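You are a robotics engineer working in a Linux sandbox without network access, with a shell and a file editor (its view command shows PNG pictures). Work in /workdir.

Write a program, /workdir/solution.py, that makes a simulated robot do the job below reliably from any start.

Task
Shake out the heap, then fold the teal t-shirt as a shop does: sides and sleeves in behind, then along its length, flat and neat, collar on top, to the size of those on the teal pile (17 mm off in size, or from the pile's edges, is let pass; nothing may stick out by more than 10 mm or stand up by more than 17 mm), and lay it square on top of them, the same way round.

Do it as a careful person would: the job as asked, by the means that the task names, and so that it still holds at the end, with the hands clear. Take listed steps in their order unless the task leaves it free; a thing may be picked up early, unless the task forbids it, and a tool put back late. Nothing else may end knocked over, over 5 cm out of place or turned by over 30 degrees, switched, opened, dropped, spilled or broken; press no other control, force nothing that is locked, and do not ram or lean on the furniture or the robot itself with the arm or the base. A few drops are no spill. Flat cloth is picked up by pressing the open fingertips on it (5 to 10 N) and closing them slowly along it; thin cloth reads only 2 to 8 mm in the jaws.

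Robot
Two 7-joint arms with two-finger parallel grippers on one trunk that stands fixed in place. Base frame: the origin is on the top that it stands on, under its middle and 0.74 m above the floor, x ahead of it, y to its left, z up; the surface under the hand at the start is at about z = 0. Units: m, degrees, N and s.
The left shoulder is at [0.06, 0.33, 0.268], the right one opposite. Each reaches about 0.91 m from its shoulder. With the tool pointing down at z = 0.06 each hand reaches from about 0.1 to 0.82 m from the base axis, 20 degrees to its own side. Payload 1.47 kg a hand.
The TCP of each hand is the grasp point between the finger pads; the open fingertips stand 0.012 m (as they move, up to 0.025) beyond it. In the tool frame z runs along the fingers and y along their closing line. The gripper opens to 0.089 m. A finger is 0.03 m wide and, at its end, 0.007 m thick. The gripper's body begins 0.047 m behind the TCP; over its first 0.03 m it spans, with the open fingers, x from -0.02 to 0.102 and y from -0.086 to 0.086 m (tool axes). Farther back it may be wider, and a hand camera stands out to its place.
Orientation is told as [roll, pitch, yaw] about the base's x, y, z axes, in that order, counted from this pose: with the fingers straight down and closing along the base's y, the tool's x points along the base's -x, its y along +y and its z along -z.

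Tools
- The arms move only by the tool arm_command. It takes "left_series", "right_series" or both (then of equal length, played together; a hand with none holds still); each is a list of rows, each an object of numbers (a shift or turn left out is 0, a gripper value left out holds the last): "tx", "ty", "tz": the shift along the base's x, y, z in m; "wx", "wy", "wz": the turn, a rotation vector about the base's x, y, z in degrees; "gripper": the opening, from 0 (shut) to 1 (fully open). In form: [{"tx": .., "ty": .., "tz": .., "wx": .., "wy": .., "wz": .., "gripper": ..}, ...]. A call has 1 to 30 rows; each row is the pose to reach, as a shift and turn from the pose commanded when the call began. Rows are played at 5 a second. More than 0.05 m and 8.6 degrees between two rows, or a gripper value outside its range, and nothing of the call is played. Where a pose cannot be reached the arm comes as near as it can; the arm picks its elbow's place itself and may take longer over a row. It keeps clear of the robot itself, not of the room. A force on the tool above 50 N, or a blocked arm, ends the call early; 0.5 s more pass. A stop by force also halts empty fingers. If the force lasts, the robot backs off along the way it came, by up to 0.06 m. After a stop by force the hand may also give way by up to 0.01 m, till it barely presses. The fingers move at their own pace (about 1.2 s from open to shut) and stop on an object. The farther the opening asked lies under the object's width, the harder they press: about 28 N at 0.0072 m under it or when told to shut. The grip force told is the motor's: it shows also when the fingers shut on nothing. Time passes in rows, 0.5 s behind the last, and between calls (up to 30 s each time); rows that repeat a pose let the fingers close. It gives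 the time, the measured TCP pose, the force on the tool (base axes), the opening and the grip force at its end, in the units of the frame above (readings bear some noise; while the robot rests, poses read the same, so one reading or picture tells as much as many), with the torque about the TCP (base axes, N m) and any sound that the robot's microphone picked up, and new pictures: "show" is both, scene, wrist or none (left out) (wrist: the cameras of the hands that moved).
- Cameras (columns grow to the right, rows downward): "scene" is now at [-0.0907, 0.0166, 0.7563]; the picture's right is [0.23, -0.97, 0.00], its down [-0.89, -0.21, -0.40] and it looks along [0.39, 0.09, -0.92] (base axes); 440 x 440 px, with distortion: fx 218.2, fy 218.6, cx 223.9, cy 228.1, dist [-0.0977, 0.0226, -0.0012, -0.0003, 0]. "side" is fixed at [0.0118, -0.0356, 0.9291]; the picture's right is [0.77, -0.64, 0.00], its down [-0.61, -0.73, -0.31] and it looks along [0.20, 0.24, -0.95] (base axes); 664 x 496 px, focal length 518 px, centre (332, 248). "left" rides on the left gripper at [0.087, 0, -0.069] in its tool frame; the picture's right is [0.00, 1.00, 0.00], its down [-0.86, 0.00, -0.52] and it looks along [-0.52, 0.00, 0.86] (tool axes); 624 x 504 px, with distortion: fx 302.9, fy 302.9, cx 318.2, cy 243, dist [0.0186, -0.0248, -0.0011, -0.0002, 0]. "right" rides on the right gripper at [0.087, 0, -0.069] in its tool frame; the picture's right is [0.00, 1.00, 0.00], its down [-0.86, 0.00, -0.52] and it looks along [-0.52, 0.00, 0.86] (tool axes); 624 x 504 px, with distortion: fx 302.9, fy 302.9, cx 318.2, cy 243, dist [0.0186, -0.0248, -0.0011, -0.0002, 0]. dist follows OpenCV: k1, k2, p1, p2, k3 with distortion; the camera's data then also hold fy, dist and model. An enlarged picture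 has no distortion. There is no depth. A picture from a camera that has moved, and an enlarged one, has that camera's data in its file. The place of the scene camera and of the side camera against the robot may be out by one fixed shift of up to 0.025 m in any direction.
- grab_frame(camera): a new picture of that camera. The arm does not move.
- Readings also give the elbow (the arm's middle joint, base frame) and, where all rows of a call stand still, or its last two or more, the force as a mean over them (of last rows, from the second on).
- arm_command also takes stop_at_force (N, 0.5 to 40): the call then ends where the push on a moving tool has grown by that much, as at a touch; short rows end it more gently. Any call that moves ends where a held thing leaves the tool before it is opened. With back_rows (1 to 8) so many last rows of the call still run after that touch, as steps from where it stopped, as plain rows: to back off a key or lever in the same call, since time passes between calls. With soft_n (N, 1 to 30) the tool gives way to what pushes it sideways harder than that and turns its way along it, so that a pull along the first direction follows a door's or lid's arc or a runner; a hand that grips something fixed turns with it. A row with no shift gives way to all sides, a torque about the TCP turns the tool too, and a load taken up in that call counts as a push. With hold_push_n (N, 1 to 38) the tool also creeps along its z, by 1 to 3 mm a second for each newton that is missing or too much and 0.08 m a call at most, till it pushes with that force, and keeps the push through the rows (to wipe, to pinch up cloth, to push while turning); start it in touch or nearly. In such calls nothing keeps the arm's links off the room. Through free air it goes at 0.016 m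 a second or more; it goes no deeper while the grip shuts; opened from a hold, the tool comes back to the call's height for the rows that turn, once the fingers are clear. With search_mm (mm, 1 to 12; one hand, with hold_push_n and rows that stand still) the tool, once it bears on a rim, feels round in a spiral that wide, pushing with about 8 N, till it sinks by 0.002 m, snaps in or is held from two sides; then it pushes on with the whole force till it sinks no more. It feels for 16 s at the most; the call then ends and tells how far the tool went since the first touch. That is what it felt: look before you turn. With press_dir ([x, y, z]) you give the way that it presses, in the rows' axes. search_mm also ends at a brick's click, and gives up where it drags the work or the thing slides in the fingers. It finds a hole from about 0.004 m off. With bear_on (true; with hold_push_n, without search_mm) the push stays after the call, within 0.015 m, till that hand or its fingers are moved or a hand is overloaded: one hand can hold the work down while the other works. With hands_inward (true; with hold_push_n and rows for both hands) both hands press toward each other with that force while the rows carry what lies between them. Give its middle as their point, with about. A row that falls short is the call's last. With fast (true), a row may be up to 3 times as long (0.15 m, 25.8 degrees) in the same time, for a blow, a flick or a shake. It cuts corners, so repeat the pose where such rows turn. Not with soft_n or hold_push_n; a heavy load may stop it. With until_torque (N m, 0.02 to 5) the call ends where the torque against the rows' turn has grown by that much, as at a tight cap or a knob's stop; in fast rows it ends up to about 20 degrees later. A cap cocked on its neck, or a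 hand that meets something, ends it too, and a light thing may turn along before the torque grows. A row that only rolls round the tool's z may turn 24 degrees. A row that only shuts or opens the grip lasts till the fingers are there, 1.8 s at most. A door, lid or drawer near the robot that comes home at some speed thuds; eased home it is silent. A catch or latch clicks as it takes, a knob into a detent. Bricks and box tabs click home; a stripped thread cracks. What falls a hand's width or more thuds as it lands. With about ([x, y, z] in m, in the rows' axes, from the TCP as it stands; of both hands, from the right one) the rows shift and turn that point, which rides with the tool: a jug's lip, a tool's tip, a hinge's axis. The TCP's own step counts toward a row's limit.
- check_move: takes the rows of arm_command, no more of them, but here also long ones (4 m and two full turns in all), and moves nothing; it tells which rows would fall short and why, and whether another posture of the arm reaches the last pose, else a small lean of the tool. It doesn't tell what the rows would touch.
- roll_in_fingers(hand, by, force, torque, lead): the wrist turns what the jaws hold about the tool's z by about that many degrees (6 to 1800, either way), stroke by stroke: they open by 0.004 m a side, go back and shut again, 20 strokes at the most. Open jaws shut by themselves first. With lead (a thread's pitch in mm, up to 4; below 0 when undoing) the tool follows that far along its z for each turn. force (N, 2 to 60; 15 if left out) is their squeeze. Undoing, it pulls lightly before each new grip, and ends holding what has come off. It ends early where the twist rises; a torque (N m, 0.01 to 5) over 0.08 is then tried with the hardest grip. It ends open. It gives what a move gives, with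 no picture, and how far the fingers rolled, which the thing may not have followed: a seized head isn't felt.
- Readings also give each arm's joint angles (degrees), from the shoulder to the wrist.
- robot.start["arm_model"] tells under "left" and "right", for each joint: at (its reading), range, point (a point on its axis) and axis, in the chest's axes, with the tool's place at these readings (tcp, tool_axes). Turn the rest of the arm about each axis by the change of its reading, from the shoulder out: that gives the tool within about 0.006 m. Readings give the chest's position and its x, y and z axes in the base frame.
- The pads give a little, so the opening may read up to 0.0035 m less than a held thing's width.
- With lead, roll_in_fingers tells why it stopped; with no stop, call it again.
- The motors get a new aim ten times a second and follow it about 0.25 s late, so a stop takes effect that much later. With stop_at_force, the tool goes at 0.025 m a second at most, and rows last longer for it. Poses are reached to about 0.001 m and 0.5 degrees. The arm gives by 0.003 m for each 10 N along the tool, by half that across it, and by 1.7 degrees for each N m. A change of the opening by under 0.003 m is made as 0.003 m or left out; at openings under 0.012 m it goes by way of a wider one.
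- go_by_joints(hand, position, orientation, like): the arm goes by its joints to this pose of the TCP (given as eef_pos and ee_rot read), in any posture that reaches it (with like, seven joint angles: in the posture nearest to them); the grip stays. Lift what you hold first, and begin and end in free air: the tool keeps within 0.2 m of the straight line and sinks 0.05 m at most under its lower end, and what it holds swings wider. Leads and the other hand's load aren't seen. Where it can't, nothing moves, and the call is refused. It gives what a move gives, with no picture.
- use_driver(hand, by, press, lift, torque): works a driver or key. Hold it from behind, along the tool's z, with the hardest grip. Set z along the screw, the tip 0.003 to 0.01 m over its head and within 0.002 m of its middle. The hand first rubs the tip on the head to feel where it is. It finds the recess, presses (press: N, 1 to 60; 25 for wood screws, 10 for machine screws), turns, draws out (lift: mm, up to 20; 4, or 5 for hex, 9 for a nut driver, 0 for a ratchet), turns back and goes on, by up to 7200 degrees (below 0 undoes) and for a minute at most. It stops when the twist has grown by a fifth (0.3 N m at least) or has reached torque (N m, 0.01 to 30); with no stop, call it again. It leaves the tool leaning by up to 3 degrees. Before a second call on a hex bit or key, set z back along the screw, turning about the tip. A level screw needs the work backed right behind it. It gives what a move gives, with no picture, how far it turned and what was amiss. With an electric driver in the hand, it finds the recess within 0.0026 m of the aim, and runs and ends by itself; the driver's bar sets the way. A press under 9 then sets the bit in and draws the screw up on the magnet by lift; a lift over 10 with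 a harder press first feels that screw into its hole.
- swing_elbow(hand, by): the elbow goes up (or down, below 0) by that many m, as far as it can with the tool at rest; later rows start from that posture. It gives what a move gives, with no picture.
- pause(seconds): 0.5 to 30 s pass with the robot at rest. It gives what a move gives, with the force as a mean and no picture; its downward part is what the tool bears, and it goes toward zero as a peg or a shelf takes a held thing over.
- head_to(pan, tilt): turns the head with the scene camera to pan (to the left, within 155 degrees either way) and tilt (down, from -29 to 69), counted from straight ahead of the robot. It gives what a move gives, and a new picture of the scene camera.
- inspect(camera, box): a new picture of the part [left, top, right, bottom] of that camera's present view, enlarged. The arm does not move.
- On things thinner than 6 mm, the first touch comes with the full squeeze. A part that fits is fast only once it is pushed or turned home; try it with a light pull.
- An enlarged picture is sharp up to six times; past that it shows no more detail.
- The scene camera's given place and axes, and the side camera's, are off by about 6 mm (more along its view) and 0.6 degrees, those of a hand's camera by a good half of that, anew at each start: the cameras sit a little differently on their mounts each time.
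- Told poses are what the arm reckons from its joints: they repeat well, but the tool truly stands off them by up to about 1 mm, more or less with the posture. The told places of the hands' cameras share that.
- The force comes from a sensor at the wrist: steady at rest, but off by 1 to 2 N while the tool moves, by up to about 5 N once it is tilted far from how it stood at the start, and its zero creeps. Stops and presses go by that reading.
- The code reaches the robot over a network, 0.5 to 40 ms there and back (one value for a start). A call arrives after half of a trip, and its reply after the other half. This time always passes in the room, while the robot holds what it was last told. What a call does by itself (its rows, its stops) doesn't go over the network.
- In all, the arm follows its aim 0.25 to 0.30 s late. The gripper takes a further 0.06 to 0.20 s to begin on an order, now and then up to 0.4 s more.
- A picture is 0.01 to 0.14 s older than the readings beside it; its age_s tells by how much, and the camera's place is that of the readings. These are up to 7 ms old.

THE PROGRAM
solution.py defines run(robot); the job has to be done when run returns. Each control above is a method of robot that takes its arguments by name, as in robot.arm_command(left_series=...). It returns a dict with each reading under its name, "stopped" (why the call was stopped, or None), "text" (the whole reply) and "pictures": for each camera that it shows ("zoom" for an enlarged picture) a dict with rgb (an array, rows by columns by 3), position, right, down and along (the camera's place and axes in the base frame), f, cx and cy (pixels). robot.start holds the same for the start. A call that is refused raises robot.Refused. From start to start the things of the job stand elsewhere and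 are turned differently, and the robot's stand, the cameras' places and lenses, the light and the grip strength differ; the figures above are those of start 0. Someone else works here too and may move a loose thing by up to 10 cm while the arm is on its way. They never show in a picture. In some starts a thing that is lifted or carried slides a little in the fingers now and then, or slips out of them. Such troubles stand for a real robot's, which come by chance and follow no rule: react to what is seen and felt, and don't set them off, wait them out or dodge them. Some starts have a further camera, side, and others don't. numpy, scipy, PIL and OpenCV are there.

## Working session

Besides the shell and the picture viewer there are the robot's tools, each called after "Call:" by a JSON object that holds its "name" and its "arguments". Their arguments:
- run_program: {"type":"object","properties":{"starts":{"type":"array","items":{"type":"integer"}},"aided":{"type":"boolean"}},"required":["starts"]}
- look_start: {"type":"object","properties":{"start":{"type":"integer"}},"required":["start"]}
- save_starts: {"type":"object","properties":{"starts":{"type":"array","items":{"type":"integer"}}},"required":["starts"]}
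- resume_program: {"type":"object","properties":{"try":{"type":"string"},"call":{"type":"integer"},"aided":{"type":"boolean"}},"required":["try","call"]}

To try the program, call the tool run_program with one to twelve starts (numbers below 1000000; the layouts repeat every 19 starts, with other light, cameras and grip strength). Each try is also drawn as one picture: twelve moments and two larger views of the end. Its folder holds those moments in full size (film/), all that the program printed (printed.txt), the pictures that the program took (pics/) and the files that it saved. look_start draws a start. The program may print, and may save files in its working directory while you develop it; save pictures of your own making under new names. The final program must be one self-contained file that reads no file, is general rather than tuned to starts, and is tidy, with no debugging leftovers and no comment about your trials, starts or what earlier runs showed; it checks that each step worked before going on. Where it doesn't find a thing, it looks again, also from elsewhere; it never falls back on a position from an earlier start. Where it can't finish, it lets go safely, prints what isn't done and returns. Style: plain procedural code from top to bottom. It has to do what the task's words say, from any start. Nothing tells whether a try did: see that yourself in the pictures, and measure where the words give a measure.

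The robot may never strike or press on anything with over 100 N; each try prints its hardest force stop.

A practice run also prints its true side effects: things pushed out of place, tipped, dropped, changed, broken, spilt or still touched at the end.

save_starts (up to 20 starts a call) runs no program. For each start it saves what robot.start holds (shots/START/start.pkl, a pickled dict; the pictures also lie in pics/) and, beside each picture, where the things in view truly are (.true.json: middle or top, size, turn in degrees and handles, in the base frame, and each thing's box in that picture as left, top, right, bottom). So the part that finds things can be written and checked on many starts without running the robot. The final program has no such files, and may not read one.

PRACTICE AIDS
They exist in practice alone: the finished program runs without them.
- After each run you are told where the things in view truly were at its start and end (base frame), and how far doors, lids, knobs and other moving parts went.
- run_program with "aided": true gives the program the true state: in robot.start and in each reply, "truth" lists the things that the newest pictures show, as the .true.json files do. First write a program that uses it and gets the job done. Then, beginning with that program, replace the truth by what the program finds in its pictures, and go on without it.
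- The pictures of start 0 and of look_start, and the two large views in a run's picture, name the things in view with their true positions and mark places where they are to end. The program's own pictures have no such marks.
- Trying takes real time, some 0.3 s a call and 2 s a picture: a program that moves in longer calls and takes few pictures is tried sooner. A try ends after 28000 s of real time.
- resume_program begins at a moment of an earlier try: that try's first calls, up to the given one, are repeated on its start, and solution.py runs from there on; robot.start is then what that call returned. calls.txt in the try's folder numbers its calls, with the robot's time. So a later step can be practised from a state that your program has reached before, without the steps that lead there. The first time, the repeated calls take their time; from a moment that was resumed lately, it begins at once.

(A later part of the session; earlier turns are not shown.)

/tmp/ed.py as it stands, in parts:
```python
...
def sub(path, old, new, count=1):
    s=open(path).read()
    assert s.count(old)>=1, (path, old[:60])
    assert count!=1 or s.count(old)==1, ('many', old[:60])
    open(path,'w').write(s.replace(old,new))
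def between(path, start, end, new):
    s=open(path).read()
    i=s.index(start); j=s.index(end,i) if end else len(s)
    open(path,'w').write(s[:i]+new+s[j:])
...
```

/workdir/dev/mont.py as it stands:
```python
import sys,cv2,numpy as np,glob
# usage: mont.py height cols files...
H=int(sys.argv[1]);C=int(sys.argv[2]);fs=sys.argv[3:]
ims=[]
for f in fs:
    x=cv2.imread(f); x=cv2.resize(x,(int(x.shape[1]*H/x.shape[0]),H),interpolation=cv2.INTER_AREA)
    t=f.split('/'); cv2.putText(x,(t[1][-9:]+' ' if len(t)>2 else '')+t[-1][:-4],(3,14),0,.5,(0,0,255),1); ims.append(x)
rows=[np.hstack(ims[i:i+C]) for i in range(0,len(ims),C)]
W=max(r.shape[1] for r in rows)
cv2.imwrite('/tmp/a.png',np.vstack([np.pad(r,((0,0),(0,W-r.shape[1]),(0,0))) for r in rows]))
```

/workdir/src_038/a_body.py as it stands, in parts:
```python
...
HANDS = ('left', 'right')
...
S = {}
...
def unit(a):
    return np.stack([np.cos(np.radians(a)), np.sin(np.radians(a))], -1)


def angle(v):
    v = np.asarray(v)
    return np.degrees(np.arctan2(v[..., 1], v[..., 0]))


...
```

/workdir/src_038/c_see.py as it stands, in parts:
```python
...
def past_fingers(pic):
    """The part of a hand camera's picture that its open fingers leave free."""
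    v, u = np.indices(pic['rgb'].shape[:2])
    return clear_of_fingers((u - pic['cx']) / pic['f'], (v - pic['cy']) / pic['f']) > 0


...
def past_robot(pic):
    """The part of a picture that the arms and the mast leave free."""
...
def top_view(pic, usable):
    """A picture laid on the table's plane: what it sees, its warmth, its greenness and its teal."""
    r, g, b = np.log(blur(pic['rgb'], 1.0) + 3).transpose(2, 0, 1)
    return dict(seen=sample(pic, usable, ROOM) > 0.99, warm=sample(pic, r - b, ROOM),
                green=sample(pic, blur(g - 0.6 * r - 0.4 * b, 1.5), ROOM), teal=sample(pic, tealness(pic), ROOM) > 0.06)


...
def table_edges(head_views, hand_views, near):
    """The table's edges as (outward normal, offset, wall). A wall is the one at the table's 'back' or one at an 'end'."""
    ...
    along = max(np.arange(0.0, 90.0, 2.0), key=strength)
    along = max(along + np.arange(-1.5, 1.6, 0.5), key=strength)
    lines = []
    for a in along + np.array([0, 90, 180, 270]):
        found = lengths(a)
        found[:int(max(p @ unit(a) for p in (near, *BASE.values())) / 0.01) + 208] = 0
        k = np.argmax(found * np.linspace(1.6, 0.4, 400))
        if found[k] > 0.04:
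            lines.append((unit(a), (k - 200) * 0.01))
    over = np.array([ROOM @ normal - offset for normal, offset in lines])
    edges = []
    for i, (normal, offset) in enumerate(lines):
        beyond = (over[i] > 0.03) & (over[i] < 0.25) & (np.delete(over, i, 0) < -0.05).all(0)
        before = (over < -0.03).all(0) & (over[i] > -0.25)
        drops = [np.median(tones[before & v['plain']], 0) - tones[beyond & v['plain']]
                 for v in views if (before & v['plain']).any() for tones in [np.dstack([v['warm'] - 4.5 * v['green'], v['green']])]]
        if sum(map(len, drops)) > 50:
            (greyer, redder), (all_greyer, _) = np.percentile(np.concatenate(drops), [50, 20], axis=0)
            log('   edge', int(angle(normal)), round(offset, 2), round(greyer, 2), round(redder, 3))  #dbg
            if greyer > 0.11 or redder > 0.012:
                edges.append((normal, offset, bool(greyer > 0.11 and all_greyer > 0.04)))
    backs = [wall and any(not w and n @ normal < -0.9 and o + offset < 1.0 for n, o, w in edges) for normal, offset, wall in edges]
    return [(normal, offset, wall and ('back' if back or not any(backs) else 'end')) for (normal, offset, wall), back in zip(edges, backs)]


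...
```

```bash
cd /workdir && R=runs/038_start78/pics; python3 dev/mont.py 400 3 $R/000_scene.png $R/001_scene.png $R/002_scene.png $R/000_left.png $R/000_right.png $R/000_side.png; ls dev; grep -h '   edge' runs/03[678]_start*/log.txt | wc -l
```

```text
arm.py
brief.sh
dry.sh
e10.py
e11.py
e12.py
e5.py
e6.py
e7.py
e8.py
e9.py
fake.py
fold1.py
geo.py
kin.py
lib0.py
lib1.py
logs.sh
mont.py
sheet.py
t_flapview.py
t_place.py
t_plan.py
t_table.py
unf1.py
115
```

View /tmp/a.png

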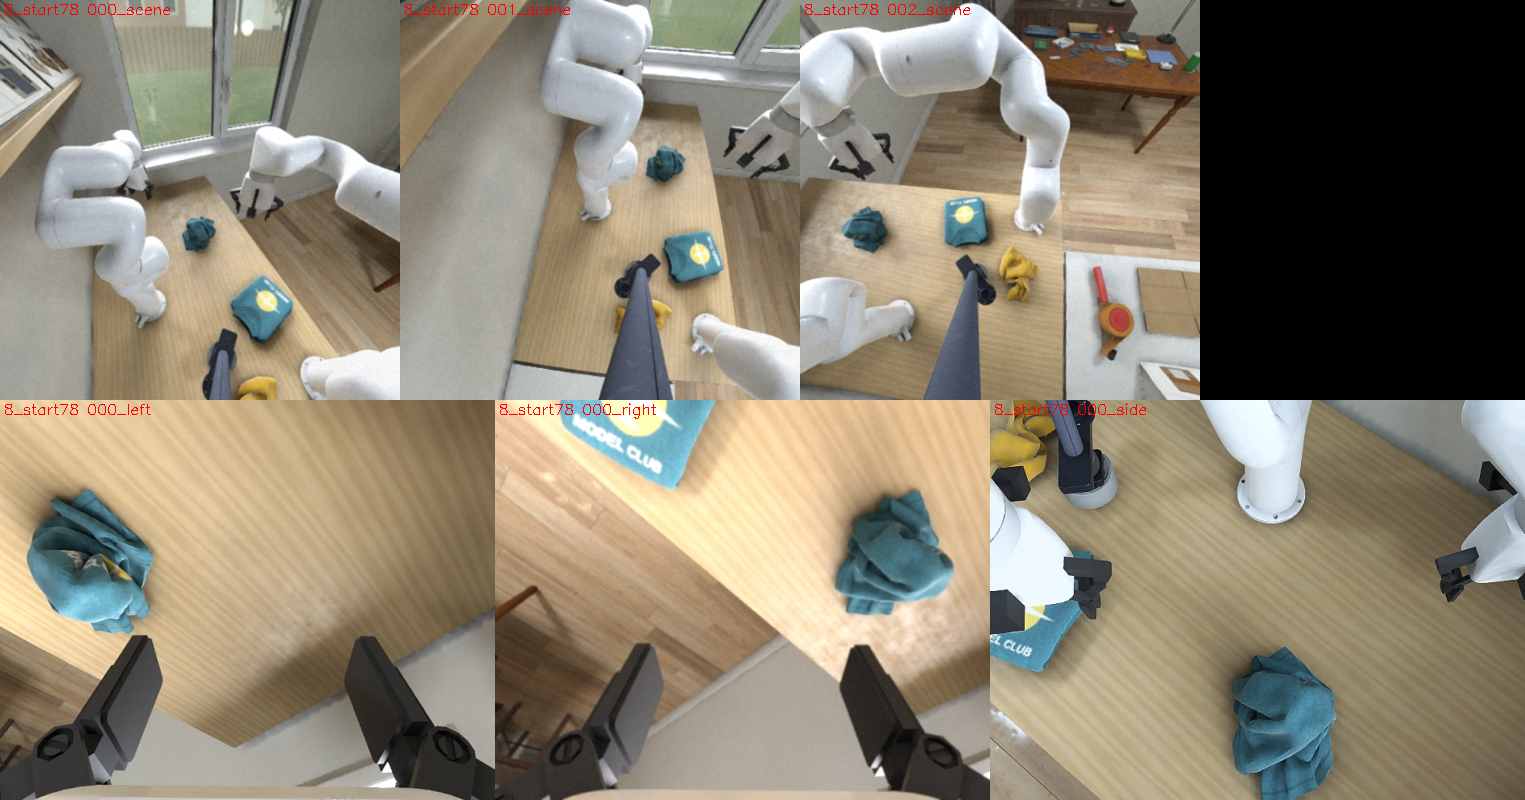

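```bash
cd /workdir && cat dev/t_table.py | head -50; for d in runs/03[1678]_start*; do s=${d##*start}; echo "$((s%19)) $s $(grep -h '   edge' $d/log.txt | head -4 | sed 's/   edge//' | tr '\n' '|')"; done | sort -n
```

```text
import pickle,sys,json,glob,time
for f in ('a_body','b_motion','c_see'): exec(open(f'src/{f}.py').read())
ims=[]
for k in map(int,sys.argv[1:]):
    st=pickle.load(open(f'shots/{k}/start.pkl','rb')); t0=time.time()
    S.update(model=st['arm_model'],chest=st['chest position'],last=st)
    near=np.array([t for t in json.load(open(f'shots/{k}/pics/000_scene.true.json'))['things'] if t['name']=='teal t-shirt'][0]['centre'][:2])
    P=st['pictures']
    vs=[top_view(P['scene'],past_robot(P['scene']))]+[top_view(P[h],past_robot(P[h])&past_fingers(P[h])) for h in HANDS]
    print(k); E=table_edges(vs,near)
    row=[]
    for v in vs:
        im=cv2.applyColorMap(np.clip((v['warm']-v['wood'])*300+170,0,255).astype('u1'),cv2.COLORMAP_JET); im[~v['plain']]=0
        for n,o,w in E: im[np.abs(ROOM@n-o)<0.005]=(255,255,255) if w else (255,0,255)
        row.append(im.transpose(1,0,2)[::-1,::-1])
    ims.append(np.vstack(row))
cv2.imwrite('/tmp/a.png',np.hstack(ims))
0 19  0 0.71 0.28 0.017| 89 0.47 0.01 0.003| 179 0.12 0.0 0.038| -90 0.46 0.31 0.024|
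0 38  0 0.73 0.25 0.018| 90 0.4 0.02 0.001| -179 0.08 -0.1 0.03| -89 0.49 0.26 0.026|
0 57  0 0.72 0.29 0.017| 90 0.97 0.33 0.02| 180 0.09 -0.01 0.037| -90 0.45 0.34 0.02|
1 20  45 1.05 0.31 0.012| 135 0.41 0.25 0.019| -135 0.36 0.26 0.021| -45 0.4 -0.18 0.024|
1 39  46 1.06 0.34 0.025| 136 0.44 0.23 0.021| -134 0.36 0.26 0.022| -44 0.39 0.04 0.025|
1 77  45 1.07 0.28 0.016| 135 0.43 0.22 0.016| -135 0.36 0.19 0.028| -45 0.4 -0.22 0.038|
2 21  45 1.07 0.19 0.008| 135 0.44 0.27 0.014| -135 0.32 0.33 0.018| -45 0.4 -0.14 0.022|
2 78  45 1.07 0.29 0.003| 135 0.42 0.25 0.022| -135 0.34 0.29 0.024| -45 0.4 -0.1 0.012|
3 41  0 0.72 0.25 0.019| 90 0.92 0.25 0.029| 180 0.09 -0.13 0.037| -90 0.48 0.46 0.028|
3 60  0 0.72 0.3 0.017| 90 0.96 0.1 0.007| 180 0.09 -0.1 0.031| -90 0.46 0.36 0.021|
3 79  0 0.72 0.27 0.019| 180 0.11 -0.04 0.029| -90 0.46 0.42 0.023|
4 42  45 1.06 0.34 0.017| 135 0.41 0.26 0.018| -134 0.34 0.3 0.024| -44 0.39 0.01 0.022|
5 24  0 0.72 0.28 0.017| 180 0.1 -0.08 0.014| -90 0.46 0.39 0.026|
5 43  0 0.73 0.3 0.016| 180 0.07 -0.02 0.024| -90 0.46 0.38 0.024|
5 62  0 0.71 0.25 0.016| 90 0.92 -0.01 0.003| 180 0.1 -0.13 0.027| -90 0.48 0.3 0.018|
5 81  0 0.7 0.3 0.019| 90 0.73 0.57 0.006| 180 0.11 0.0 0.038| -90 0.46 0.33 0.021|
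6 63  0 0.73 0.29 0.014| 90 0.42 0.04 -0.0| -179 0.07 0.07 0.027| -89 0.47 0.24 0.022|
6 82  0 0.73 0.24 0.035| 90 0.41 -0.0 0.007| 180 0.08 0.06 0.035| -90 0.5 0.37 0.027|
7 45  46 1.06 0.21 0.02| 136 0.41 0.33 0.022| -134 0.34 0.25 0.022| -44 0.4 -0.04 0.021|
7 64  45 1.07 0.31 0.019| 135 0.43 0.27 0.014| -135 0.35 0.23 0.027| -45 0.4 -0.03 0.026|
8 46  45 1.07 0.29 0.015| 135 0.42 0.3 0.012| -135 0.34 0.3 0.022| -45 0.4 -0.06 0.023|
9 85  0 0.73 0.27 0.02| 90 0.43 0.02 0.002| 180 0.06 0.01 0.031| -90 0.45 0.34 0.023|
10 48  0 0.73 0.28 0.018| 90 0.94 0.4 0.012| 180 0.07 -0.07 0.034| -90 0.48 0.35 0.029|
10 67  0 0.72 0.28 0.016| 90 0.93 0.39 0.014| -179 0.09 -0.06 0.03| -89 0.47 0.39 0.035|
11 68  0 0.71 0.33 0.016| 180 0.1 -0.05 0.029| -90 0.46 0.33 0.026|
11 87  0 0.73 0.25 0.023| -179 0.08 -0.09 0.036| -89 0.46 0.26 0.033|
13 51  0 0.72 0.27 0.016| 90 0.97 0.05 0.025| 180 0.1 -0.13 0.034| -90 0.46 0.23 0.012|
13 70  0 0.73 0.3 0.016| 90 0.43 0.01 0.001| 180 0.09 -0.02 0.034| -90 0.46 0.29 0.023|
14 52  0 0.71 0.27 0.019| 90 0.92 0.41 0.013| -179 0.11 -0.09 0.037| -89 0.46 0.33 0.023|
15 72  0 0.73 0.28 0.018| 90 0.42 0.01 0.002| 180 0.08 0.06 0.029| -90 0.45 0.33 0.023|
16 35  0 0.73 0.24 0.019| 90 0.96 0.0 0.009| 180 0.08 -0.11 0.035| -90 0.45 0.25 0.023|
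16 92  0 0.72 0.25 0.027| 90 0.43 0.02 0.002| 180 0.09 0.04 0.039| -90 0.46 0.35 0.024|
17 93  0 0.71 0.29 0.019| 89 0.97 0.01 0.022| 179 0.09 -0.02 0.038| -90 0.46 0.32 0.026|
18 75  0 0.73 0.29 0.022| -179 0.07 -0.07 0.039| -89 0.48 0.21 0.027|
18 94  0 0.72 0.29 0.017| 90 0.51 -0.04 0.006| 180 0.11 -0.12 0.042| -90 0.48 0.29 0.028|
```

Call:
{"name": "save_starts", "arguments": {"starts": [19,20,21,24,35,38,39,41,42,43,45,46,48,51,52,57,60,62,63,64]}}

```text
shots/19: start.pkl, pics/000_scene.true.json, pics/000_right.true.json, pics/000_left.true.json, pics/000_side.true.json
shots/20: start.pkl, pics/000_scene.true.json, pics/000_right.true.json, pics/000_left.true.json, pics/000_side.true.json
shots/21: start.pkl, pics/000_scene.true.json, pics/000_right.true.json, pics/000_left.true.json, pics/000_side.true.json
shots/24: start.pkl, pics/000_scene.true.json, pics/000_right.true.json, pics/000_left.true.json, pics/000_side.true.json
shots/35: start.pkl, pics/000_scene.true.json, pics/000_right.true.json, pics/000_left.true.json, pics/000_side.true.json
shots/38: start.pkl, pics/000_scene.true.json, pics/000_right.true.json, pics/000_left.true.json, pics/000_side.true.json
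shots/39: start.pkl, pics/000_scene.true.json, pics/000_right.true.json, pics/000_left.true.json, pics/000_side.true.json
shots/41: start.pkl, pics/000_scene.true.json, pics/000_right.true.json, pics/000_left.true.json, pics/000_side.true.json
shots/42: start.pkl, pics/000_scene.true.json, pics/000_right.true.json, pics/000_left.true.json, pics/000_side.true.json
shots/43: start.pkl, pics/000_scene.true.json, pics/000_right.true.json, pics/000_left.true.json, pics/000_side.true.json
shots/45: start.pkl, pics/000_scene.true.json, pics/000_right.true.json, pics/000_left.true.json, pics/000_side.true.json
shots/46: start.pkl, pics/000_scene.true.json, pics/000_right.true.json, pics/000_left.true.json, pics/000_side.true.json
shots/48: start.pkl, pics/000_scene.true.json, pics/000_right.true.json, pics/000_left.true.json, pics/000_side.true.json
shots/51: start.pkl, pics/000_scene.true.json, pics/000_right.true.json, pics/000_left.true.json, pics/000_side.true.json
shots/52: start.pkl, pics/000_scene.true.json, pics/000_right.true.json, pics/000_left.true.json, pics/000_side.true.json
shots/57: start.pkl, pics/000_scene.true.json, pics/000_right.true.json, pics/000_left.true.json, pics/000_side.true.json
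shots/60: start.pkl, pics/000_scene.true.json, pics/000_right.true.json, pics/000_left.true.json, pics/000_side.true.json
shots/62: start.pkl, pics/000_scene.true.json, pics/000_right.true.json, pics/000_left.true.json, pics/000_side.true.json
shots/63: start.pkl, pics/000_scene.true.json, pics/000_right.true.json, pics/000_left.true.json, pics/000_side.true.json
shots/64: start.pkl, pics/000_scene.true.json, pics/000_right.true.json, pics/000_left.true.json, pics/000_side.true.json
```

Call:
{"name": "save_starts", "arguments": {"starts": [67,68,70,72,75,77,78,79,81,82,85,87,92,93,94]}}

```text
shots/67: start.pkl, pics/000_scene.true.json, pics/000_right.true.json, pics/000_left.true.json, pics/000_side.true.json
shots/68: start.pkl, pics/000_scene.true.json, pics/000_right.true.json, pics/000_left.true.json, pics/000_side.true.json
shots/70: start.pkl, pics/000_scene.true.json, pics/000_right.true.json, pics/000_left.true.json, pics/000_side.true.json
shots/72: start.pkl, pics/000_scene.true.json, pics/000_right.true.json, pics/000_left.true.json, pics/000_side.true.json
shots/75: start.pkl, pics/000_scene.true.json, pics/000_right.true.json, pics/000_left.true.json, pics/000_side.true.json
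shots/77: start.pkl, pics/000_scene.true.json, pics/000_right.true.json, pics/000_left.true.json, pics/000_side.true.json
shots/78: start.pkl, pics/000_scene.true.json, pics/000_right.true.json, pics/000_left.true.json, pics/000_side.true.json
shots/79: start.pkl, pics/000_scene.true.json, pics/000_right.true.json, pics/000_left.true.json, pics/000_side.true.json
shots/81: start.pkl, pics/000_scene.true.json, pics/000_right.true.json, pics/000_left.true.json, pics/000_side.true.json
shots/82: start.pkl, pics/000_scene.true.json, pics/000_right.true.json, pics/000_left.true.json, pics/000_side.true.json
shots/85: start.pkl, pics/000_scene.true.json, pics/000_right.true.json, pics/000_left.true.json, pics/000_side.true.json
shots/87: start.pkl, pics/000_scene.true.json, pics/000_right.true.json, pics/000_left.true.json, pics/000_side.true.json
shots/92: start.pkl, pics/000_scene.true.json, pics/000_right.true.json, pics/000_left.true.json, pics/000_side.true.json
shots/93: start.pkl, pics/000_scene.true.json, pics/000_right.true.json, pics/000_left.true.json, pics/000_side.true.json
shots/94: start.pkl, pics/000_scene.true.json, pics/000_right.true.json, pics/000_left.true.json, pics/000_side.true.json
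```

```bash
cd /workdir && cat runs/038_start78/pics/001_scene.json; cat src/a_body.py | sed -n 1,207p
```

```text
{"position": [-0.1143, 0.0559, 0.7569], "right": [0.7742, -0.633, 0.0], "down": [-0.5778, -0.7067, -0.4084], "along": [0.2585, 0.3162, -0.9128], "f": 195.7, "cx": 223.9, "cy": 228.1, "fy": 196.1, "dist": [-0.0977, 0.0226, -0.0012, -0.0003, 0], "model": "radial", "age_s": 0.036}import itertools

import cv2
import numpy as np
from scipy.spatial.transform import Rotation as Rot

HANDS = ('left', 'right')
OTHER = {'left': 'right', 'right': 'left'}
BASE = {'left': np.array([0.06, 0.33]), 'right': np.array([0.06, -0.33])}
SHOULDER_Z = 0.268
DOWN = np.diag([-1.0, 1.0, -1.0])
FULL = 0.089
SHELF_Z, SHELF_DEPTH = 0.70, 0.24       # room left along the wall behind the table for what hangs on it
S = {}


# ---------------------------------------------------------------- geometry
# A "stance" of a hand is [x, y, z, cam, tilt_x, tilt_y]: the lowest edge of the shut fingertips, the
# direction of its camera side and the way and angle that its fingertips lean (degrees).

def unit(a):
    return np.stack([np.cos(np.radians(a)), np.sin(np.radians(a))], -1)


def angle(v):
    v = np.asarray(v)
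    return np.degrees(np.arctan2(v[..., 1], v[..., 0]))


def wrap(a):
    return (a + 180.0) % 360.0 - 180.0


def norm(v):
    return np.linalg.norm(v, axis=-1)


def normed(v):
    return v / np.maximum(norm(v), 1e-9)[..., None]


def left_of(v):
    return np.stack([-v[..., 1], v[..., 0]], -1)


def dot(a, b):
    return np.sum(a * b, -1)


def middle(o):
    return (o.max(0) + o.min(0)) / 2


def ring(centre, radius):
    return centre + radius * unit(np.arange(0.0, 360.0, 30.0))


def stance(h, xy, z, cam=None, tilt=(0.0, 0.0)):
    az = angle(np.asarray(xy)[:2] - BASE[h])
    return np.array([xy[0], xy[1], z, az if cam is None else az + wrap(cam - az), tilt[0], tilt[1]])


def raised(V, dz):
    return V + np.array([0, 0, dz, 0, 0, 0])


def tip_offset(R):
    edge = np.clip(6 * R[..., 2, :2], -1, 1) * [0.015, 0.007]
    return 0.0245 * R[..., 2] - edge[..., :1] * R[..., 0] - edge[..., 1:] * R[..., 1]


def tool_pose(V):
    """TCP place and tool axes of stances."""
    V = np.asarray(V, float)
    flat = V.reshape(-1, 6)
    zero = np.zeros(len(flat))
    swing = Rot.from_rotvec(np.stack([flat[:, 5], -flat[:, 4], zero], 1), degrees=True)
    twist = Rot.from_rotvec(np.stack([zero, zero, flat[:, 3] + 180], 1), degrees=True)
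    R = ((swing * twist).as_matrix() @ DOWN).reshape(V.shape[:-1] + (3, 3))
    return V[..., :3] - tip_offset(R), R


def stance_of(h, p, R):
    tilt = normed(R[:2, 2]) * np.degrees(np.arccos(np.clip(-R[2, 2], -1, 1)))
    swing = Rot.from_rotvec([tilt[1], -tilt[0], 0], degrees=True).as_matrix()
    tips = p + tip_offset(R)
    return stance(h, tips, tips[2], angle((swing.T @ R)[:, 0]), tilt)


# ---------------------------------------------------------------- room for the arms
HAND_BALLS = np.array([[0, 0, 0], [0, 0.035, -0.06], [0, -0.035, -0.06], [0.085, 0, -0.08],
                       [0, 0, -0.11], [0, 0, -0.175], [0, 0, -0.24]])
RADII = np.array([0.02, 0.035, 0.035, 0.032, 0.048, 0.045, 0.05,
                  0.06, 0.05, 0.05, 0.06, 0.08, 0.07, 0.07, 0.09, 0.07, 0.065])
SPACING = RADII[:, None] + RADII
SPACING[5:9, 12:] += 0.015       # the robot keeps a wrist farther from the other arm's shoulder than the balls do
SPACING = np.maximum(SPACING, SPACING.T)


def limbs(h, V):
    """Balls that cover the arm with its elbow on top, and how far (m) its joints stay from their limits."""
    p, R = tool_pose(V)
    z = R[..., 2]
    shoulder = np.r_[BASE[h], SHOULDER_Z]
    flange = p - 0.247 * z
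    fore = normed((flange - shoulder) * [1, 1, 0]) + [0, 0, 0.3]
    for _ in range(6):
        side = normed(fore - dot(fore, z)[..., None] * z)
        wrist = flange - 0.076 * side
        out = normed((wrist - shoulder) * [1, 1, 0])
        W = dot(wrist - shoulder, out) + 1j * (wrist[..., 2] - SHOULDER_Z)
        D = np.abs(W)
        E = 0.2977 * W / D * np.exp(1j * np.arccos(np.clip((D * D - 0.0347) / (0.5954 * D), -1, 1)))
        f = (W - E) / np.abs(W - E) * np.exp(-0.2225j)
        fore = f.real[..., None] * out + f.imag[..., None] * [0, 0, 1]
    arm = np.stack([W, W - 0.09 * f, W - 0.18 * f, W - 0.27 * f, E, 0.68 * E, 0.36 * E, 0 * E, 0 * E - 0.11j, 0 * E - 0.21j], -1)
    arm = shoulder + arm.real[..., None] * out[..., None, :] + arm.imag[..., None] * [0, 0, 1]
    hand = p[..., None, :] + np.einsum('...ij,kj->...ki', R, HAND_BALLS)
    bend = np.degrees(np.arccos(np.clip(dot(fore, z), -1, 1)))
    roll = np.degrees(np.arccos(np.clip(dot(side, R[..., 0]), -1, 1)))
    up = normed([0, 0, 1] - fore[..., 2:] * fore)
    twist = np.degrees(np.arccos(np.clip(-dot(normed(z - dot(z, fore)[..., None] * fore), up), -1, 1)))
    joints = np.minimum.reduce([0.645 - D, (D - 0.175) / 1.5, (W.real - 0.07) / 2, (bend - 8) / 400, (160 - roll) / 800, (95 - twist) / 600])
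    return np.concatenate([hand, arm], -2), joints


def room_around(P):
    """Least room (m) that an arm's balls leave to the walls, the shelf, the mast and the arm itself."""
    gaps = np.hypot(P[..., 0] - np.clip(P[..., 0], -0.08, np.where(P[..., 2] < 0.2, 0.05, 0.0)), P[..., 1]) - 0.035
    for normal, offset, wall in S['edges']:
        if wall:
            a = offset + 0.01 - P[..., :2] @ normal
            shelf = np.hypot(np.maximum(a - SHELF_DEPTH, 0), np.maximum(SHELF_Z - P[..., 2], 0))
            gaps = np.minimum.reduce([gaps, a, shelf if wall == 'back' else a])
    gaps[..., 1:7] = np.minimum(gaps[..., 1:7], P[..., 1:7, 2] + 0.02)
    own = norm(P[..., :7, None, :] - P[..., None, 14:, :]) - RADII[:7, None] - RADII[14:]
    return np.minimum((gaps - RADII)[..., :12].min(-1), own.min((-1, -2)) + 0.015)


def slack(h, V):
    """Least room (m) that stances leave, to the joints' limits and around the arm."""
    P, joints = limbs(h, V)
    return np.minimum(room_around(P), joints)


def apart(L, R):
    """Least distance between the two arms, from their balls."""
    L, R = L.astype(np.float32), R.astype(np.float32)
    d2 = dot(L, L)[..., :, None] + dot(R, R)[..., None, :] - 2 * L @ np.swapaxes(R, -1, -2)
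    return (np.sqrt(np.maximum(d2, 0)) - SPACING).min((-1, -2))


ENOUGH = 0.025
HOVER = 0.06
NO_SPINS = (0.0,), (0.0,)
# Leans of a hand about its closing line, at the beginning and the end of a path.
ANY_LEAN = [(a, b) for a in range(-40, 51, 10) for b in range(-40, 51, 10) if abs(a - b) <= 50]
STEADY_LEAN = [(a, a) for a in range(-40, 41, 5)]
SLOW_LEAN = [(a, a + b) for a in range(-40, 41, 5) for b in (0, 15, -15, 30, -30) if abs(a + b) <= 50]


def with_hover(V):
    return np.concatenate([V, raised(V[..., [0, -1], :], HOVER)], -2)


def postures(h, way, keep, spins=(0.0,), leans=ANY_LEAN):
    """The best ways for a hand to follow a path of stances, leaning about its closing line, either side forward, turned by one of the spins."""
    az = angle(way[:, :2] - BASE[h])
    spin, flip, a, b = np.array([(s, f, a, b) for s in spins for f in (0.0, 180.0) for a, b in leans if a == b or len(way) > 1]).T
    V = np.tile(way, (len(spin), 1, 1))
    V[..., 3] += (az[0] + wrap(way[0, 3] + spin + flip - az[0]) - way[0, 3])[:, None]
    V[..., 4:] += np.linspace(a, b, len(way)).T[..., None] * unit(V[..., 3])
    costs = (np.abs(a) + np.abs(b) + (1 if leans is ANY_LEAN else 4) * np.abs(a - b) + 2 * np.abs(spin)) * 6e-5 + np.abs(V[..., 3] - az).max(1) * 2e-5
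    costs += 0.03 * max(norm(way[:, :2] - BASE[h]).max() - 0.45, 0)
    room = np.minimum(slack(h, with_hover(V)).min(1), ENOUGH)
    order = np.argsort(costs - room)
    rank = np.where(flip[order] > 0, np.cumsum(flip[order] > 0), np.cumsum(flip[order] == 0))
    best = order[rank <= keep]
    return V[best], room[best], costs[best]


def share_out(ways, keep=40, spins=NO_SPINS, orders=(HANDS, HANDS[::-1]), leans=ANY_LEAN):
    """Gives one or two paths to the hands. Returns the room that this leaves and each hand's stances, in the paths' order."""
    found = []
    for order in orders:
        sets = {h: postures(h, way, keep, spin, leans) for h, way, spin in zip(order, ways, spins)}
        if len(ways) == 1:
            V, room, cost = sets[order[0]]
            found.append((room[0] - cost[0], room[0], {order[0]: V[0]}))
            continue
        (VL, room_l, cost_l), (VR, room_r, cost_r) = sets['left'], sets['right']
        room = np.minimum(room_l[:, None], room_r)
        if room.max() > -0.03:
            L, R = limbs('left', with_hover(VL))[0], limbs('right', with_hover(VR))[0]
            room = np.minimum(room, apart(L[:, None], R[None]).min(-1))
        else:
            room = room - 0.2
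        score = room - cost_l[:, None] - cost_r
        i, j = np.unravel_index(score.argmax(), score.shape)
        found.append((score[i, j], room[i, j], {h: VL[i] if h == 'left' else VR[j] for h in order}))
    return max(found, key=lambda f: f[0])[1:]


def room_along(legs):
    """Least room that both arms have on straight ways through these legs."""
    ways = {h: np.concatenate([np.linspace(a[h], b[h], 6) for a, b in zip(legs, legs[1:])]) for h in HANDS}
    return min(min(slack(h, ways[h]).min() for h in HANDS), apart(*(limbs(h, ways[h])[0] for h in HANDS)).min())
```

```bash
cd /workdir && cat > dev/e13.py <<'E'
import pickle,sys,json,glob,time,os
for f in ('a_body','b_motion','c_see'): exec(open(f'src/{f}.py').read().replace("round(redder, 3))","round(redder, 3), LEN[i])").replace("lines.append((unit(a), (k - 200) * 0.01))","lines.append((unit(a), (k - 200) * 0.01)); LEN.append(round(found[k],2))"))
out=[]
def log(*a):
    if a[0].strip()=='edge': out.append(' '.join(map(str,a[1:])))
def load(p):
    d=json.load(open(p+'.json')); d={k:(np.array(v) if isinstance(v,list) else v) for k,v in d.items()}
    d['rgb']=cv2.imread(p+'.png')[...,::-1]; return d
ks=[int(a) for a in sys.argv[1:]] or sorted([int(k) for k in os.listdir('shots') if int(k)>18],key=lambda k:(k%19,k))
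for k in ks:
    run=sorted(glob.glob(f'runs/0*_start{k}'))[0]
    st=pickle.load(open(f'shots/{k}/start.pkl','rb'))
    S.update(model=st['arm_model'],chest=st['chest position'],last=st)
    pics=st['pictures']; LEN=[]; out.clear()
    heads=[pics['scene'],load(run+'/pics/001_scene'),load(run+'/pics/002_scene')]
    heads=[top_view(p,past_robot(p)) for p in heads]
    hands=[top_view(pics[h],past_robot(pics[h])&past_fingers(pics[h])) for h in HANDS]
    E=table_edges(heads,hands,np.array([0.25,0.1]))
    print(k%19,k,' | '.join(out),'=>',[(int(angle(n)),w) for n,o,w in E])
E
python3 dev/e13.py | sed 's/False/F/g'
```

```text
0 19 0 0.71 0.28 0.017 1.13 | 89 0.47 0.01 0.003 0.04 | 179 0.12 0.0 0.038 0.97 | -90 0.46 0.31 0.024 0.4 => [(0, 'back'), (179, F), (-90, 'end')]
0 38 0 0.73 0.25 0.018 2.34 | 90 0.4 0.02 0.001 0.15 | -179 0.08 -0.1 0.03 1.2 | -89 0.49 0.26 0.026 0.61 => [(0, 'back'), (-179, F), (-89, 'end')]
0 57 0 0.72 0.29 0.017 1.37 | 90 0.97 0.33 0.02 0.12 | 180 0.09 -0.01 0.037 1.16 | -90 0.45 0.34 0.02 0.73 => [(0, 'back'), (90, 'end'), (180, F), (-90, 'end')]
1 20 45 1.05 0.31 0.012 0.73 | 135 0.41 0.25 0.019 0.39 | -135 0.36 0.26 0.021 0.32 | -45 0.4 -0.18 0.024 0.66 => [(45, 'end'), (135, 'back'), (-135, F), (-45, F)]
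1 39 46 1.06 0.34 0.025 0.75 | 136 0.44 0.23 0.021 0.59 | -134 0.36 0.26 0.022 0.15 | -44 0.39 0.04 0.025 1.37 => [(46, 'end'), (136, 'back'), (-134, F), (-44, F)]
1 77 45 1.07 0.28 0.016 0.72 | 135 0.43 0.22 0.016 0.48 | -135 0.36 0.19 0.028 0.24 | -45 0.4 -0.22 0.038 0.62 => [(45, 'end'), (135, 'back'), (-135, F), (-45, F)]
2 21 45 1.07 0.19 0.008 0.66 | 135 0.44 0.27 0.014 0.36 | -135 0.32 0.33 0.018 0.38 | -45 0.4 -0.14 0.022 0.91 => [(45, 'end'), (135, 'back'), (-135, F), (-45, F)]
2 78 45 1.07 0.29 0.003 0.78 | 135 0.42 0.25 0.022 0.62 | -135 0.34 0.29 0.024 0.51 | -45 0.4 -0.1 0.012 0.52 => [(45, 'back'), (135, 'back'), (-135, F)]
3 41 0 0.72 0.25 0.019 1.82 | 90 0.92 0.25 0.029 0.2 | 180 0.09 -0.13 0.037 1.36 | -90 0.48 0.46 0.028 0.4 => [(0, 'back'), (90, F), (180, F), (-90, 'end')]
3 60 0 0.72 0.3 0.017 1.1 | 90 0.96 0.1 0.007 0.06 | 180 0.09 -0.1 0.031 0.63 | -90 0.46 0.36 0.021 0.47 => [(0, 'back'), (180, F), (-90, 'end')]
3 79 0 0.72 0.27 0.019 1.52 | 180 0.11 -0.04 0.029 0.99 | -90 0.46 0.42 0.023 0.28 => [(0, 'back'), (180, F), (-90, 'end')]
4 42 45 1.06 0.34 0.017 0.54 | 135 0.41 0.26 0.018 0.5 | -134 0.34 0.3 0.024 0.19 | -44 0.39 0.01 0.022 1.29 => [(45, 'end'), (135, 'back'), (-134, F), (-44, F)]
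5 24 0 0.72 0.28 0.017 1.55 | 180 0.1 -0.08 0.014 0.64 | -90 0.46 0.39 0.026 0.37 => [(0, 'back'), (180, F), (-90, 'end')]
5 43 0 0.73 0.3 0.016 1.7 | 180 0.07 -0.02 0.024 0.84 | -90 0.46 0.38 0.024 0.4 => [(0, 'back'), (180, F), (-90, 'end')]
5 62 0 0.71 0.25 0.016 1.75 | 90 0.92 -0.01 0.003 0.11 | 180 0.1 -0.13 0.027 0.75 | -90 0.48 0.3 0.018 0.58 => [(0, 'back'), (180, F), (-90, 'end')]
5 81 0 0.7 0.3 0.019 1.28 | 90 0.73 0.57 0.006 0.07 | 180 0.11 -0.0 0.038 0.93 | -90 0.46 0.33 0.021 0.73 => [(0, 'back'), (90, 'end'), (180, F), (-90, 'end')]
6 63 0 0.73 0.29 0.014 1.18 | 90 0.42 0.04 -0.0 0.07 | -179 0.07 0.07 0.027 1.03 | -89 0.47 0.24 0.022 0.36 => [(0, 'back'), (-179, F), (-89, 'end')]
6 82 0 0.73 0.24 0.035 2.05 | 90 0.41 -0.0 0.007 0.1 | 180 0.08 0.06 0.035 1.1 | -90 0.5 0.37 0.027 0.36 => [(0, 'back'), (180, F), (-90, 'end')]
7 45 46 1.06 0.21 0.02 0.77 | 136 0.41 0.33 0.022 0.39 | -134 0.34 0.25 0.022 0.2 | -44 0.4 -0.04 0.021 1.27 => [(46, 'end'), (136, 'back'), (-134, F), (-44, F)]
7 64 45 1.07 0.31 0.019 0.59 | 135 0.43 0.27 0.014 0.43 | -135 0.35 0.23 0.027 0.18 | -45 0.4 -0.03 0.026 1.38 => [(45, 'end'), (135, 'back'), (-135, F), (-45, F)]
8 46 45 1.07 0.29 0.015 0.93 | 135 0.42 0.3 0.012 0.33 | -135 0.34 0.3 0.022 0.16 | -45 0.4 -0.06 0.023 1.7 => [(45, 'end'), (135, 'back'), (-135, F), (-45, F)]
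9 85 0 0.73 0.27 0.02 0.99 | 90 0.43 0.02 0.002 0.08 | 180 0.06 0.01 0.031 0.91 | -90 0.45 0.34 0.023 0.61 => [(0, 'back'), (180, F), (-90, 'end')]
10 48 0 0.73 0.28 0.018 1.18 | 90 0.94 0.4 0.012 0.21 | 180 0.07 -0.07 0.034 1.11 | -90 0.48 0.35 0.029 0.37 => [(0, 'back'), (90, 'end'), (180, F), (-90, 'end')]
10 67 0 0.72 0.28 0.016 1.66 | 90 0.93 0.39 0.014 0.15 | -179 0.09 -0.06 0.03 1.02 | -89 0.47 0.39 0.035 0.28 => [(0, 'back'), (90, 'end'), (-179, F), (-89, 'end')]
11 68 0 0.71 0.33 0.016 1.79 | 180 0.1 -0.05 0.029 0.92 | -90 0.46 0.33 0.026 0.63 => [(0, 'back'), (180, F), (-90, 'end')]
11 87 0 0.73 0.25 0.023 1.29 | -179 0.08 -0.09 0.036 1.18 | -89 0.46 0.26 0.033 0.66 => [(0, 'back'), (-179, F), (-89, 'end')]
13 51 0 0.72 0.27 0.016 1.74 | 90 0.97 0.05 0.025 0.08 | 180 0.1 -0.13 0.034 0.87 | -90 0.46 0.23 0.012 0.32 => [(0, 'back'), (90, F), (180, F), (-90, 'end')]
13 70 0 0.73 0.3 0.016 1.83 | 90 0.43 0.01 0.001 0.08 | 180 0.09 -0.02 0.034 1.23 | -90 0.46 0.29 0.023 0.7 => [(0, 'back'), (180, F), (-90, 'end')]
14 52 0 0.71 0.27 0.018 0.92 | 90 0.92 0.41 0.012 0.15 | -179 0.11 -0.09 0.037 0.99 | -89 0.46 0.33 0.023 0.53 => [(0, 'back'), (90, 'end'), (-179, F), (-89, 'end')]
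15 72 0 0.73 0.28 0.018 1.9 | 90 0.43 0.01 0.003 0.07 | 180 0.08 0.06 0.029 0.95 | -90 0.45 0.33 0.023 0.64 => [(0, 'back'), (180, F), (-90, 'end')]
16 35 0 0.73 0.24 0.019 1.49 | 90 0.96 0.0 0.009 0.12 | 180 0.08 -0.11 0.035 1.32 | -90 0.45 0.25 0.023 0.59 => [(0, 'back'), (180, F), (-90, 'end')]
16 92 0 0.72 0.25 0.027 1.6 | 90 0.43 0.02 0.002 0.09 | 180 0.09 0.04 0.039 1.22 | -90 0.46 0.35 0.025 0.58 => [(0, 'back'), (180, F), (-90, 'end')]
17 93 0 0.71 0.29 0.019 1.93 | 89 0.97 0.01 0.022 0.1 | 179 0.09 -0.02 0.038 1.33 | -90 0.46 0.32 0.026 0.54 => [(0, 'back'), (89, F), (179, F), (-90, 'end')]
18 75 0 0.73 0.29 0.022 1.37 | -179 0.07 -0.07 0.039 0.84 | -89 0.48 0.21 0.027 0.66 => [(0, 'back'), (-179, F), (-89, 'end')]
18 94 0 0.72 0.29 0.017 1.8 | 90 0.51 -0.04 0.006 0.05 | 180 0.11 -0.12 0.042 1.13 | -90 0.48 0.29 0.028 0.46 => [(0, 'back'), (180, F), (-90, 'end')]
```

```bash
cd /workdir && python3 - <<'E'
exec(open('/tmp/ed.py').read())
sub(C,"lines.append((unit(a), (k - 200) * 0.01))","lines.append((unit(a), (k - 200) * 0.01, found[k]))")
sub(C,"for normal, offset in lines])","for normal, offset, _ in lines])")
sub(C,"for i, (normal, offset) in enumerate(lines):","for i, (normal, offset, length) in enumerate(lines):")
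between(C,"        drops = [np.median(tones","    backs = [wall","""        drops = [np.median(tone[before & v['plain']]) - tone[beyond & v['plain']]
                 for v in views if (before & v['plain']).any() for tone in [v['warm'] - 4.5 * v['green']]]
        greyer, all_greyer = np.percentile(np.concatenate(drops), [50, 20]) if sum(map(len, drops)) > 50 else (0.0, 0.0)
        log('   edge', int(angle(normal)), round(offset, 2), round(greyer, 2), round(length, 2))  #dbg
        if greyer > 0.11 or length > 0.3:
            edges.append((normal, offset, bool(greyer > 0.11 and all_greyer > 0.04)))
""")
E
cat /tmp/ed.py; sed -n '/^def table_edges/,/^# ---/p' src/c_see.py | tail -22; python3 dev/e13.py 78 81 93 | sed 's/False/F/g'
python3 - <<'E'
import cv2,glob,numpy as np
rows=[]
for s,a in ((81,22),(82,27),(92,20)):
    fs=[f for f in sorted(glob.glob(f'/workdir/runs/038_start{s}/m*.png')) if int(f.split('/')[-1][1:3])>=a]
    ims=[]
    for f in fs[:9]:
        im=cv2.resize(cv2.imread(f),(240,240),interpolation=cv2.INTER_AREA); im=np.clip(im*min(2.0,125/np.median(im.max(2))),0,255).astype('u1')
        cv2.putText(im,f'{s} '+f.split('/')[-1][4:-4],(2,12),0,.45,(0,0,255),1); ims.append(im)
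    rows.append(np.pad(np.hstack(ims),((0,0),(0,240*(9-len(ims))),(0,0))))
cv2.imwrite('/tmp/a.png',np.vstack(rows))
E
```

```text
import re
def sub(path, old, new, count=1):
    s=open(path).read()
    assert s.count(old)>=1, (path, old[:60])
    assert count!=1 or s.count(old)==1, ('many', old[:60])
    open(path,'w').write(s.replace(old,new))
def between(path, start, end, new):
    s=open(path).read()
    i=s.index(start); j=s.index(end,i) if end else len(s)
    open(path,'w').write(s[:i]+new+s[j:])
A,B,C,D='src/a_body.py','src/b_motion.py','src/c_see.py','src/d_job.py'
    for a in along + np.array([0, 90, 180, 270]):
        found = lengths(a)
        found[:int(max(p @ unit(a) for p in (near, *BASE.values())) / 0.01) + 208] = 0
        k = np.argmax(found * np.linspace(1.6, 0.4, 400))
        if found[k] > 0.04:
            lines.append((unit(a), (k - 200) * 0.01, found[k]))
    over = np.array([ROOM @ normal - offset for normal, offset, _ in lines])
    edges = []
    for i, (normal, offset, length) in enumerate(lines):
        beyond = (over[i] > 0.03) & (over[i] < 0.25) & (np.delete(over, i, 0) < -0.05).all(0)
        before = (over < -0.03).all(0) & (over[i] > -0.25)
        drops = [np.median(tone[before & v['plain']]) - tone[beyond & v['plain']]
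                 for v in views if (before & v['plain']).any() for tone in [v['warm'] - 4.5 * v['green']]]
        greyer, all_greyer = np.percentile(np.concatenate(drops), [50, 20]) if sum(map(len, drops)) > 50 else (0.0, 0.0)
        log('   edge', int(angle(normal)), round(offset, 2), round(greyer, 2), round(length, 2))  #dbg
        if greyer > 0.11 or length > 0.3:
            edges.append((normal, offset, bool(greyer > 0.11 and all_greyer > 0.04)))
    backs = [wall and any(not w and n @ normal < -0.9 and o + offset < 1.0 for n, o, w in edges) for normal, offset, wall in edges]
    return [(normal, offset, wall and ('back' if back or not any(backs) else 'end')) for (normal, offset, wall), back in zip(edges, backs)]


# ---------------------------------------------------------------- the shirt in a picture
2 78 45 1.07 0.29 0.78 | 135 0.42 0.25 0.62 | -135 0.34 0.29 0.51 | -45 0.4 -0.1 0.52 => [(45, 'end'), (135, 'back'), (-135, F), (-45, F)]
5 81 0 0.7 0.3 1.28 | 90 0.73 0.57 0.07 | 180 0.11 -0.0 0.93 | -90 0.46 0.33 0.73 => [(0, 'back'), (90, 'end'), (180, F), (-90, 'end')]
17 93 0 0.71 0.29 1.93 | 89 0.97 0.01 0.1 | 179 0.09 -0.02 1.33 | -90 0.46 0.32 0.54 => [(0, 'back'), (179, F), (-90, 'end')]
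```

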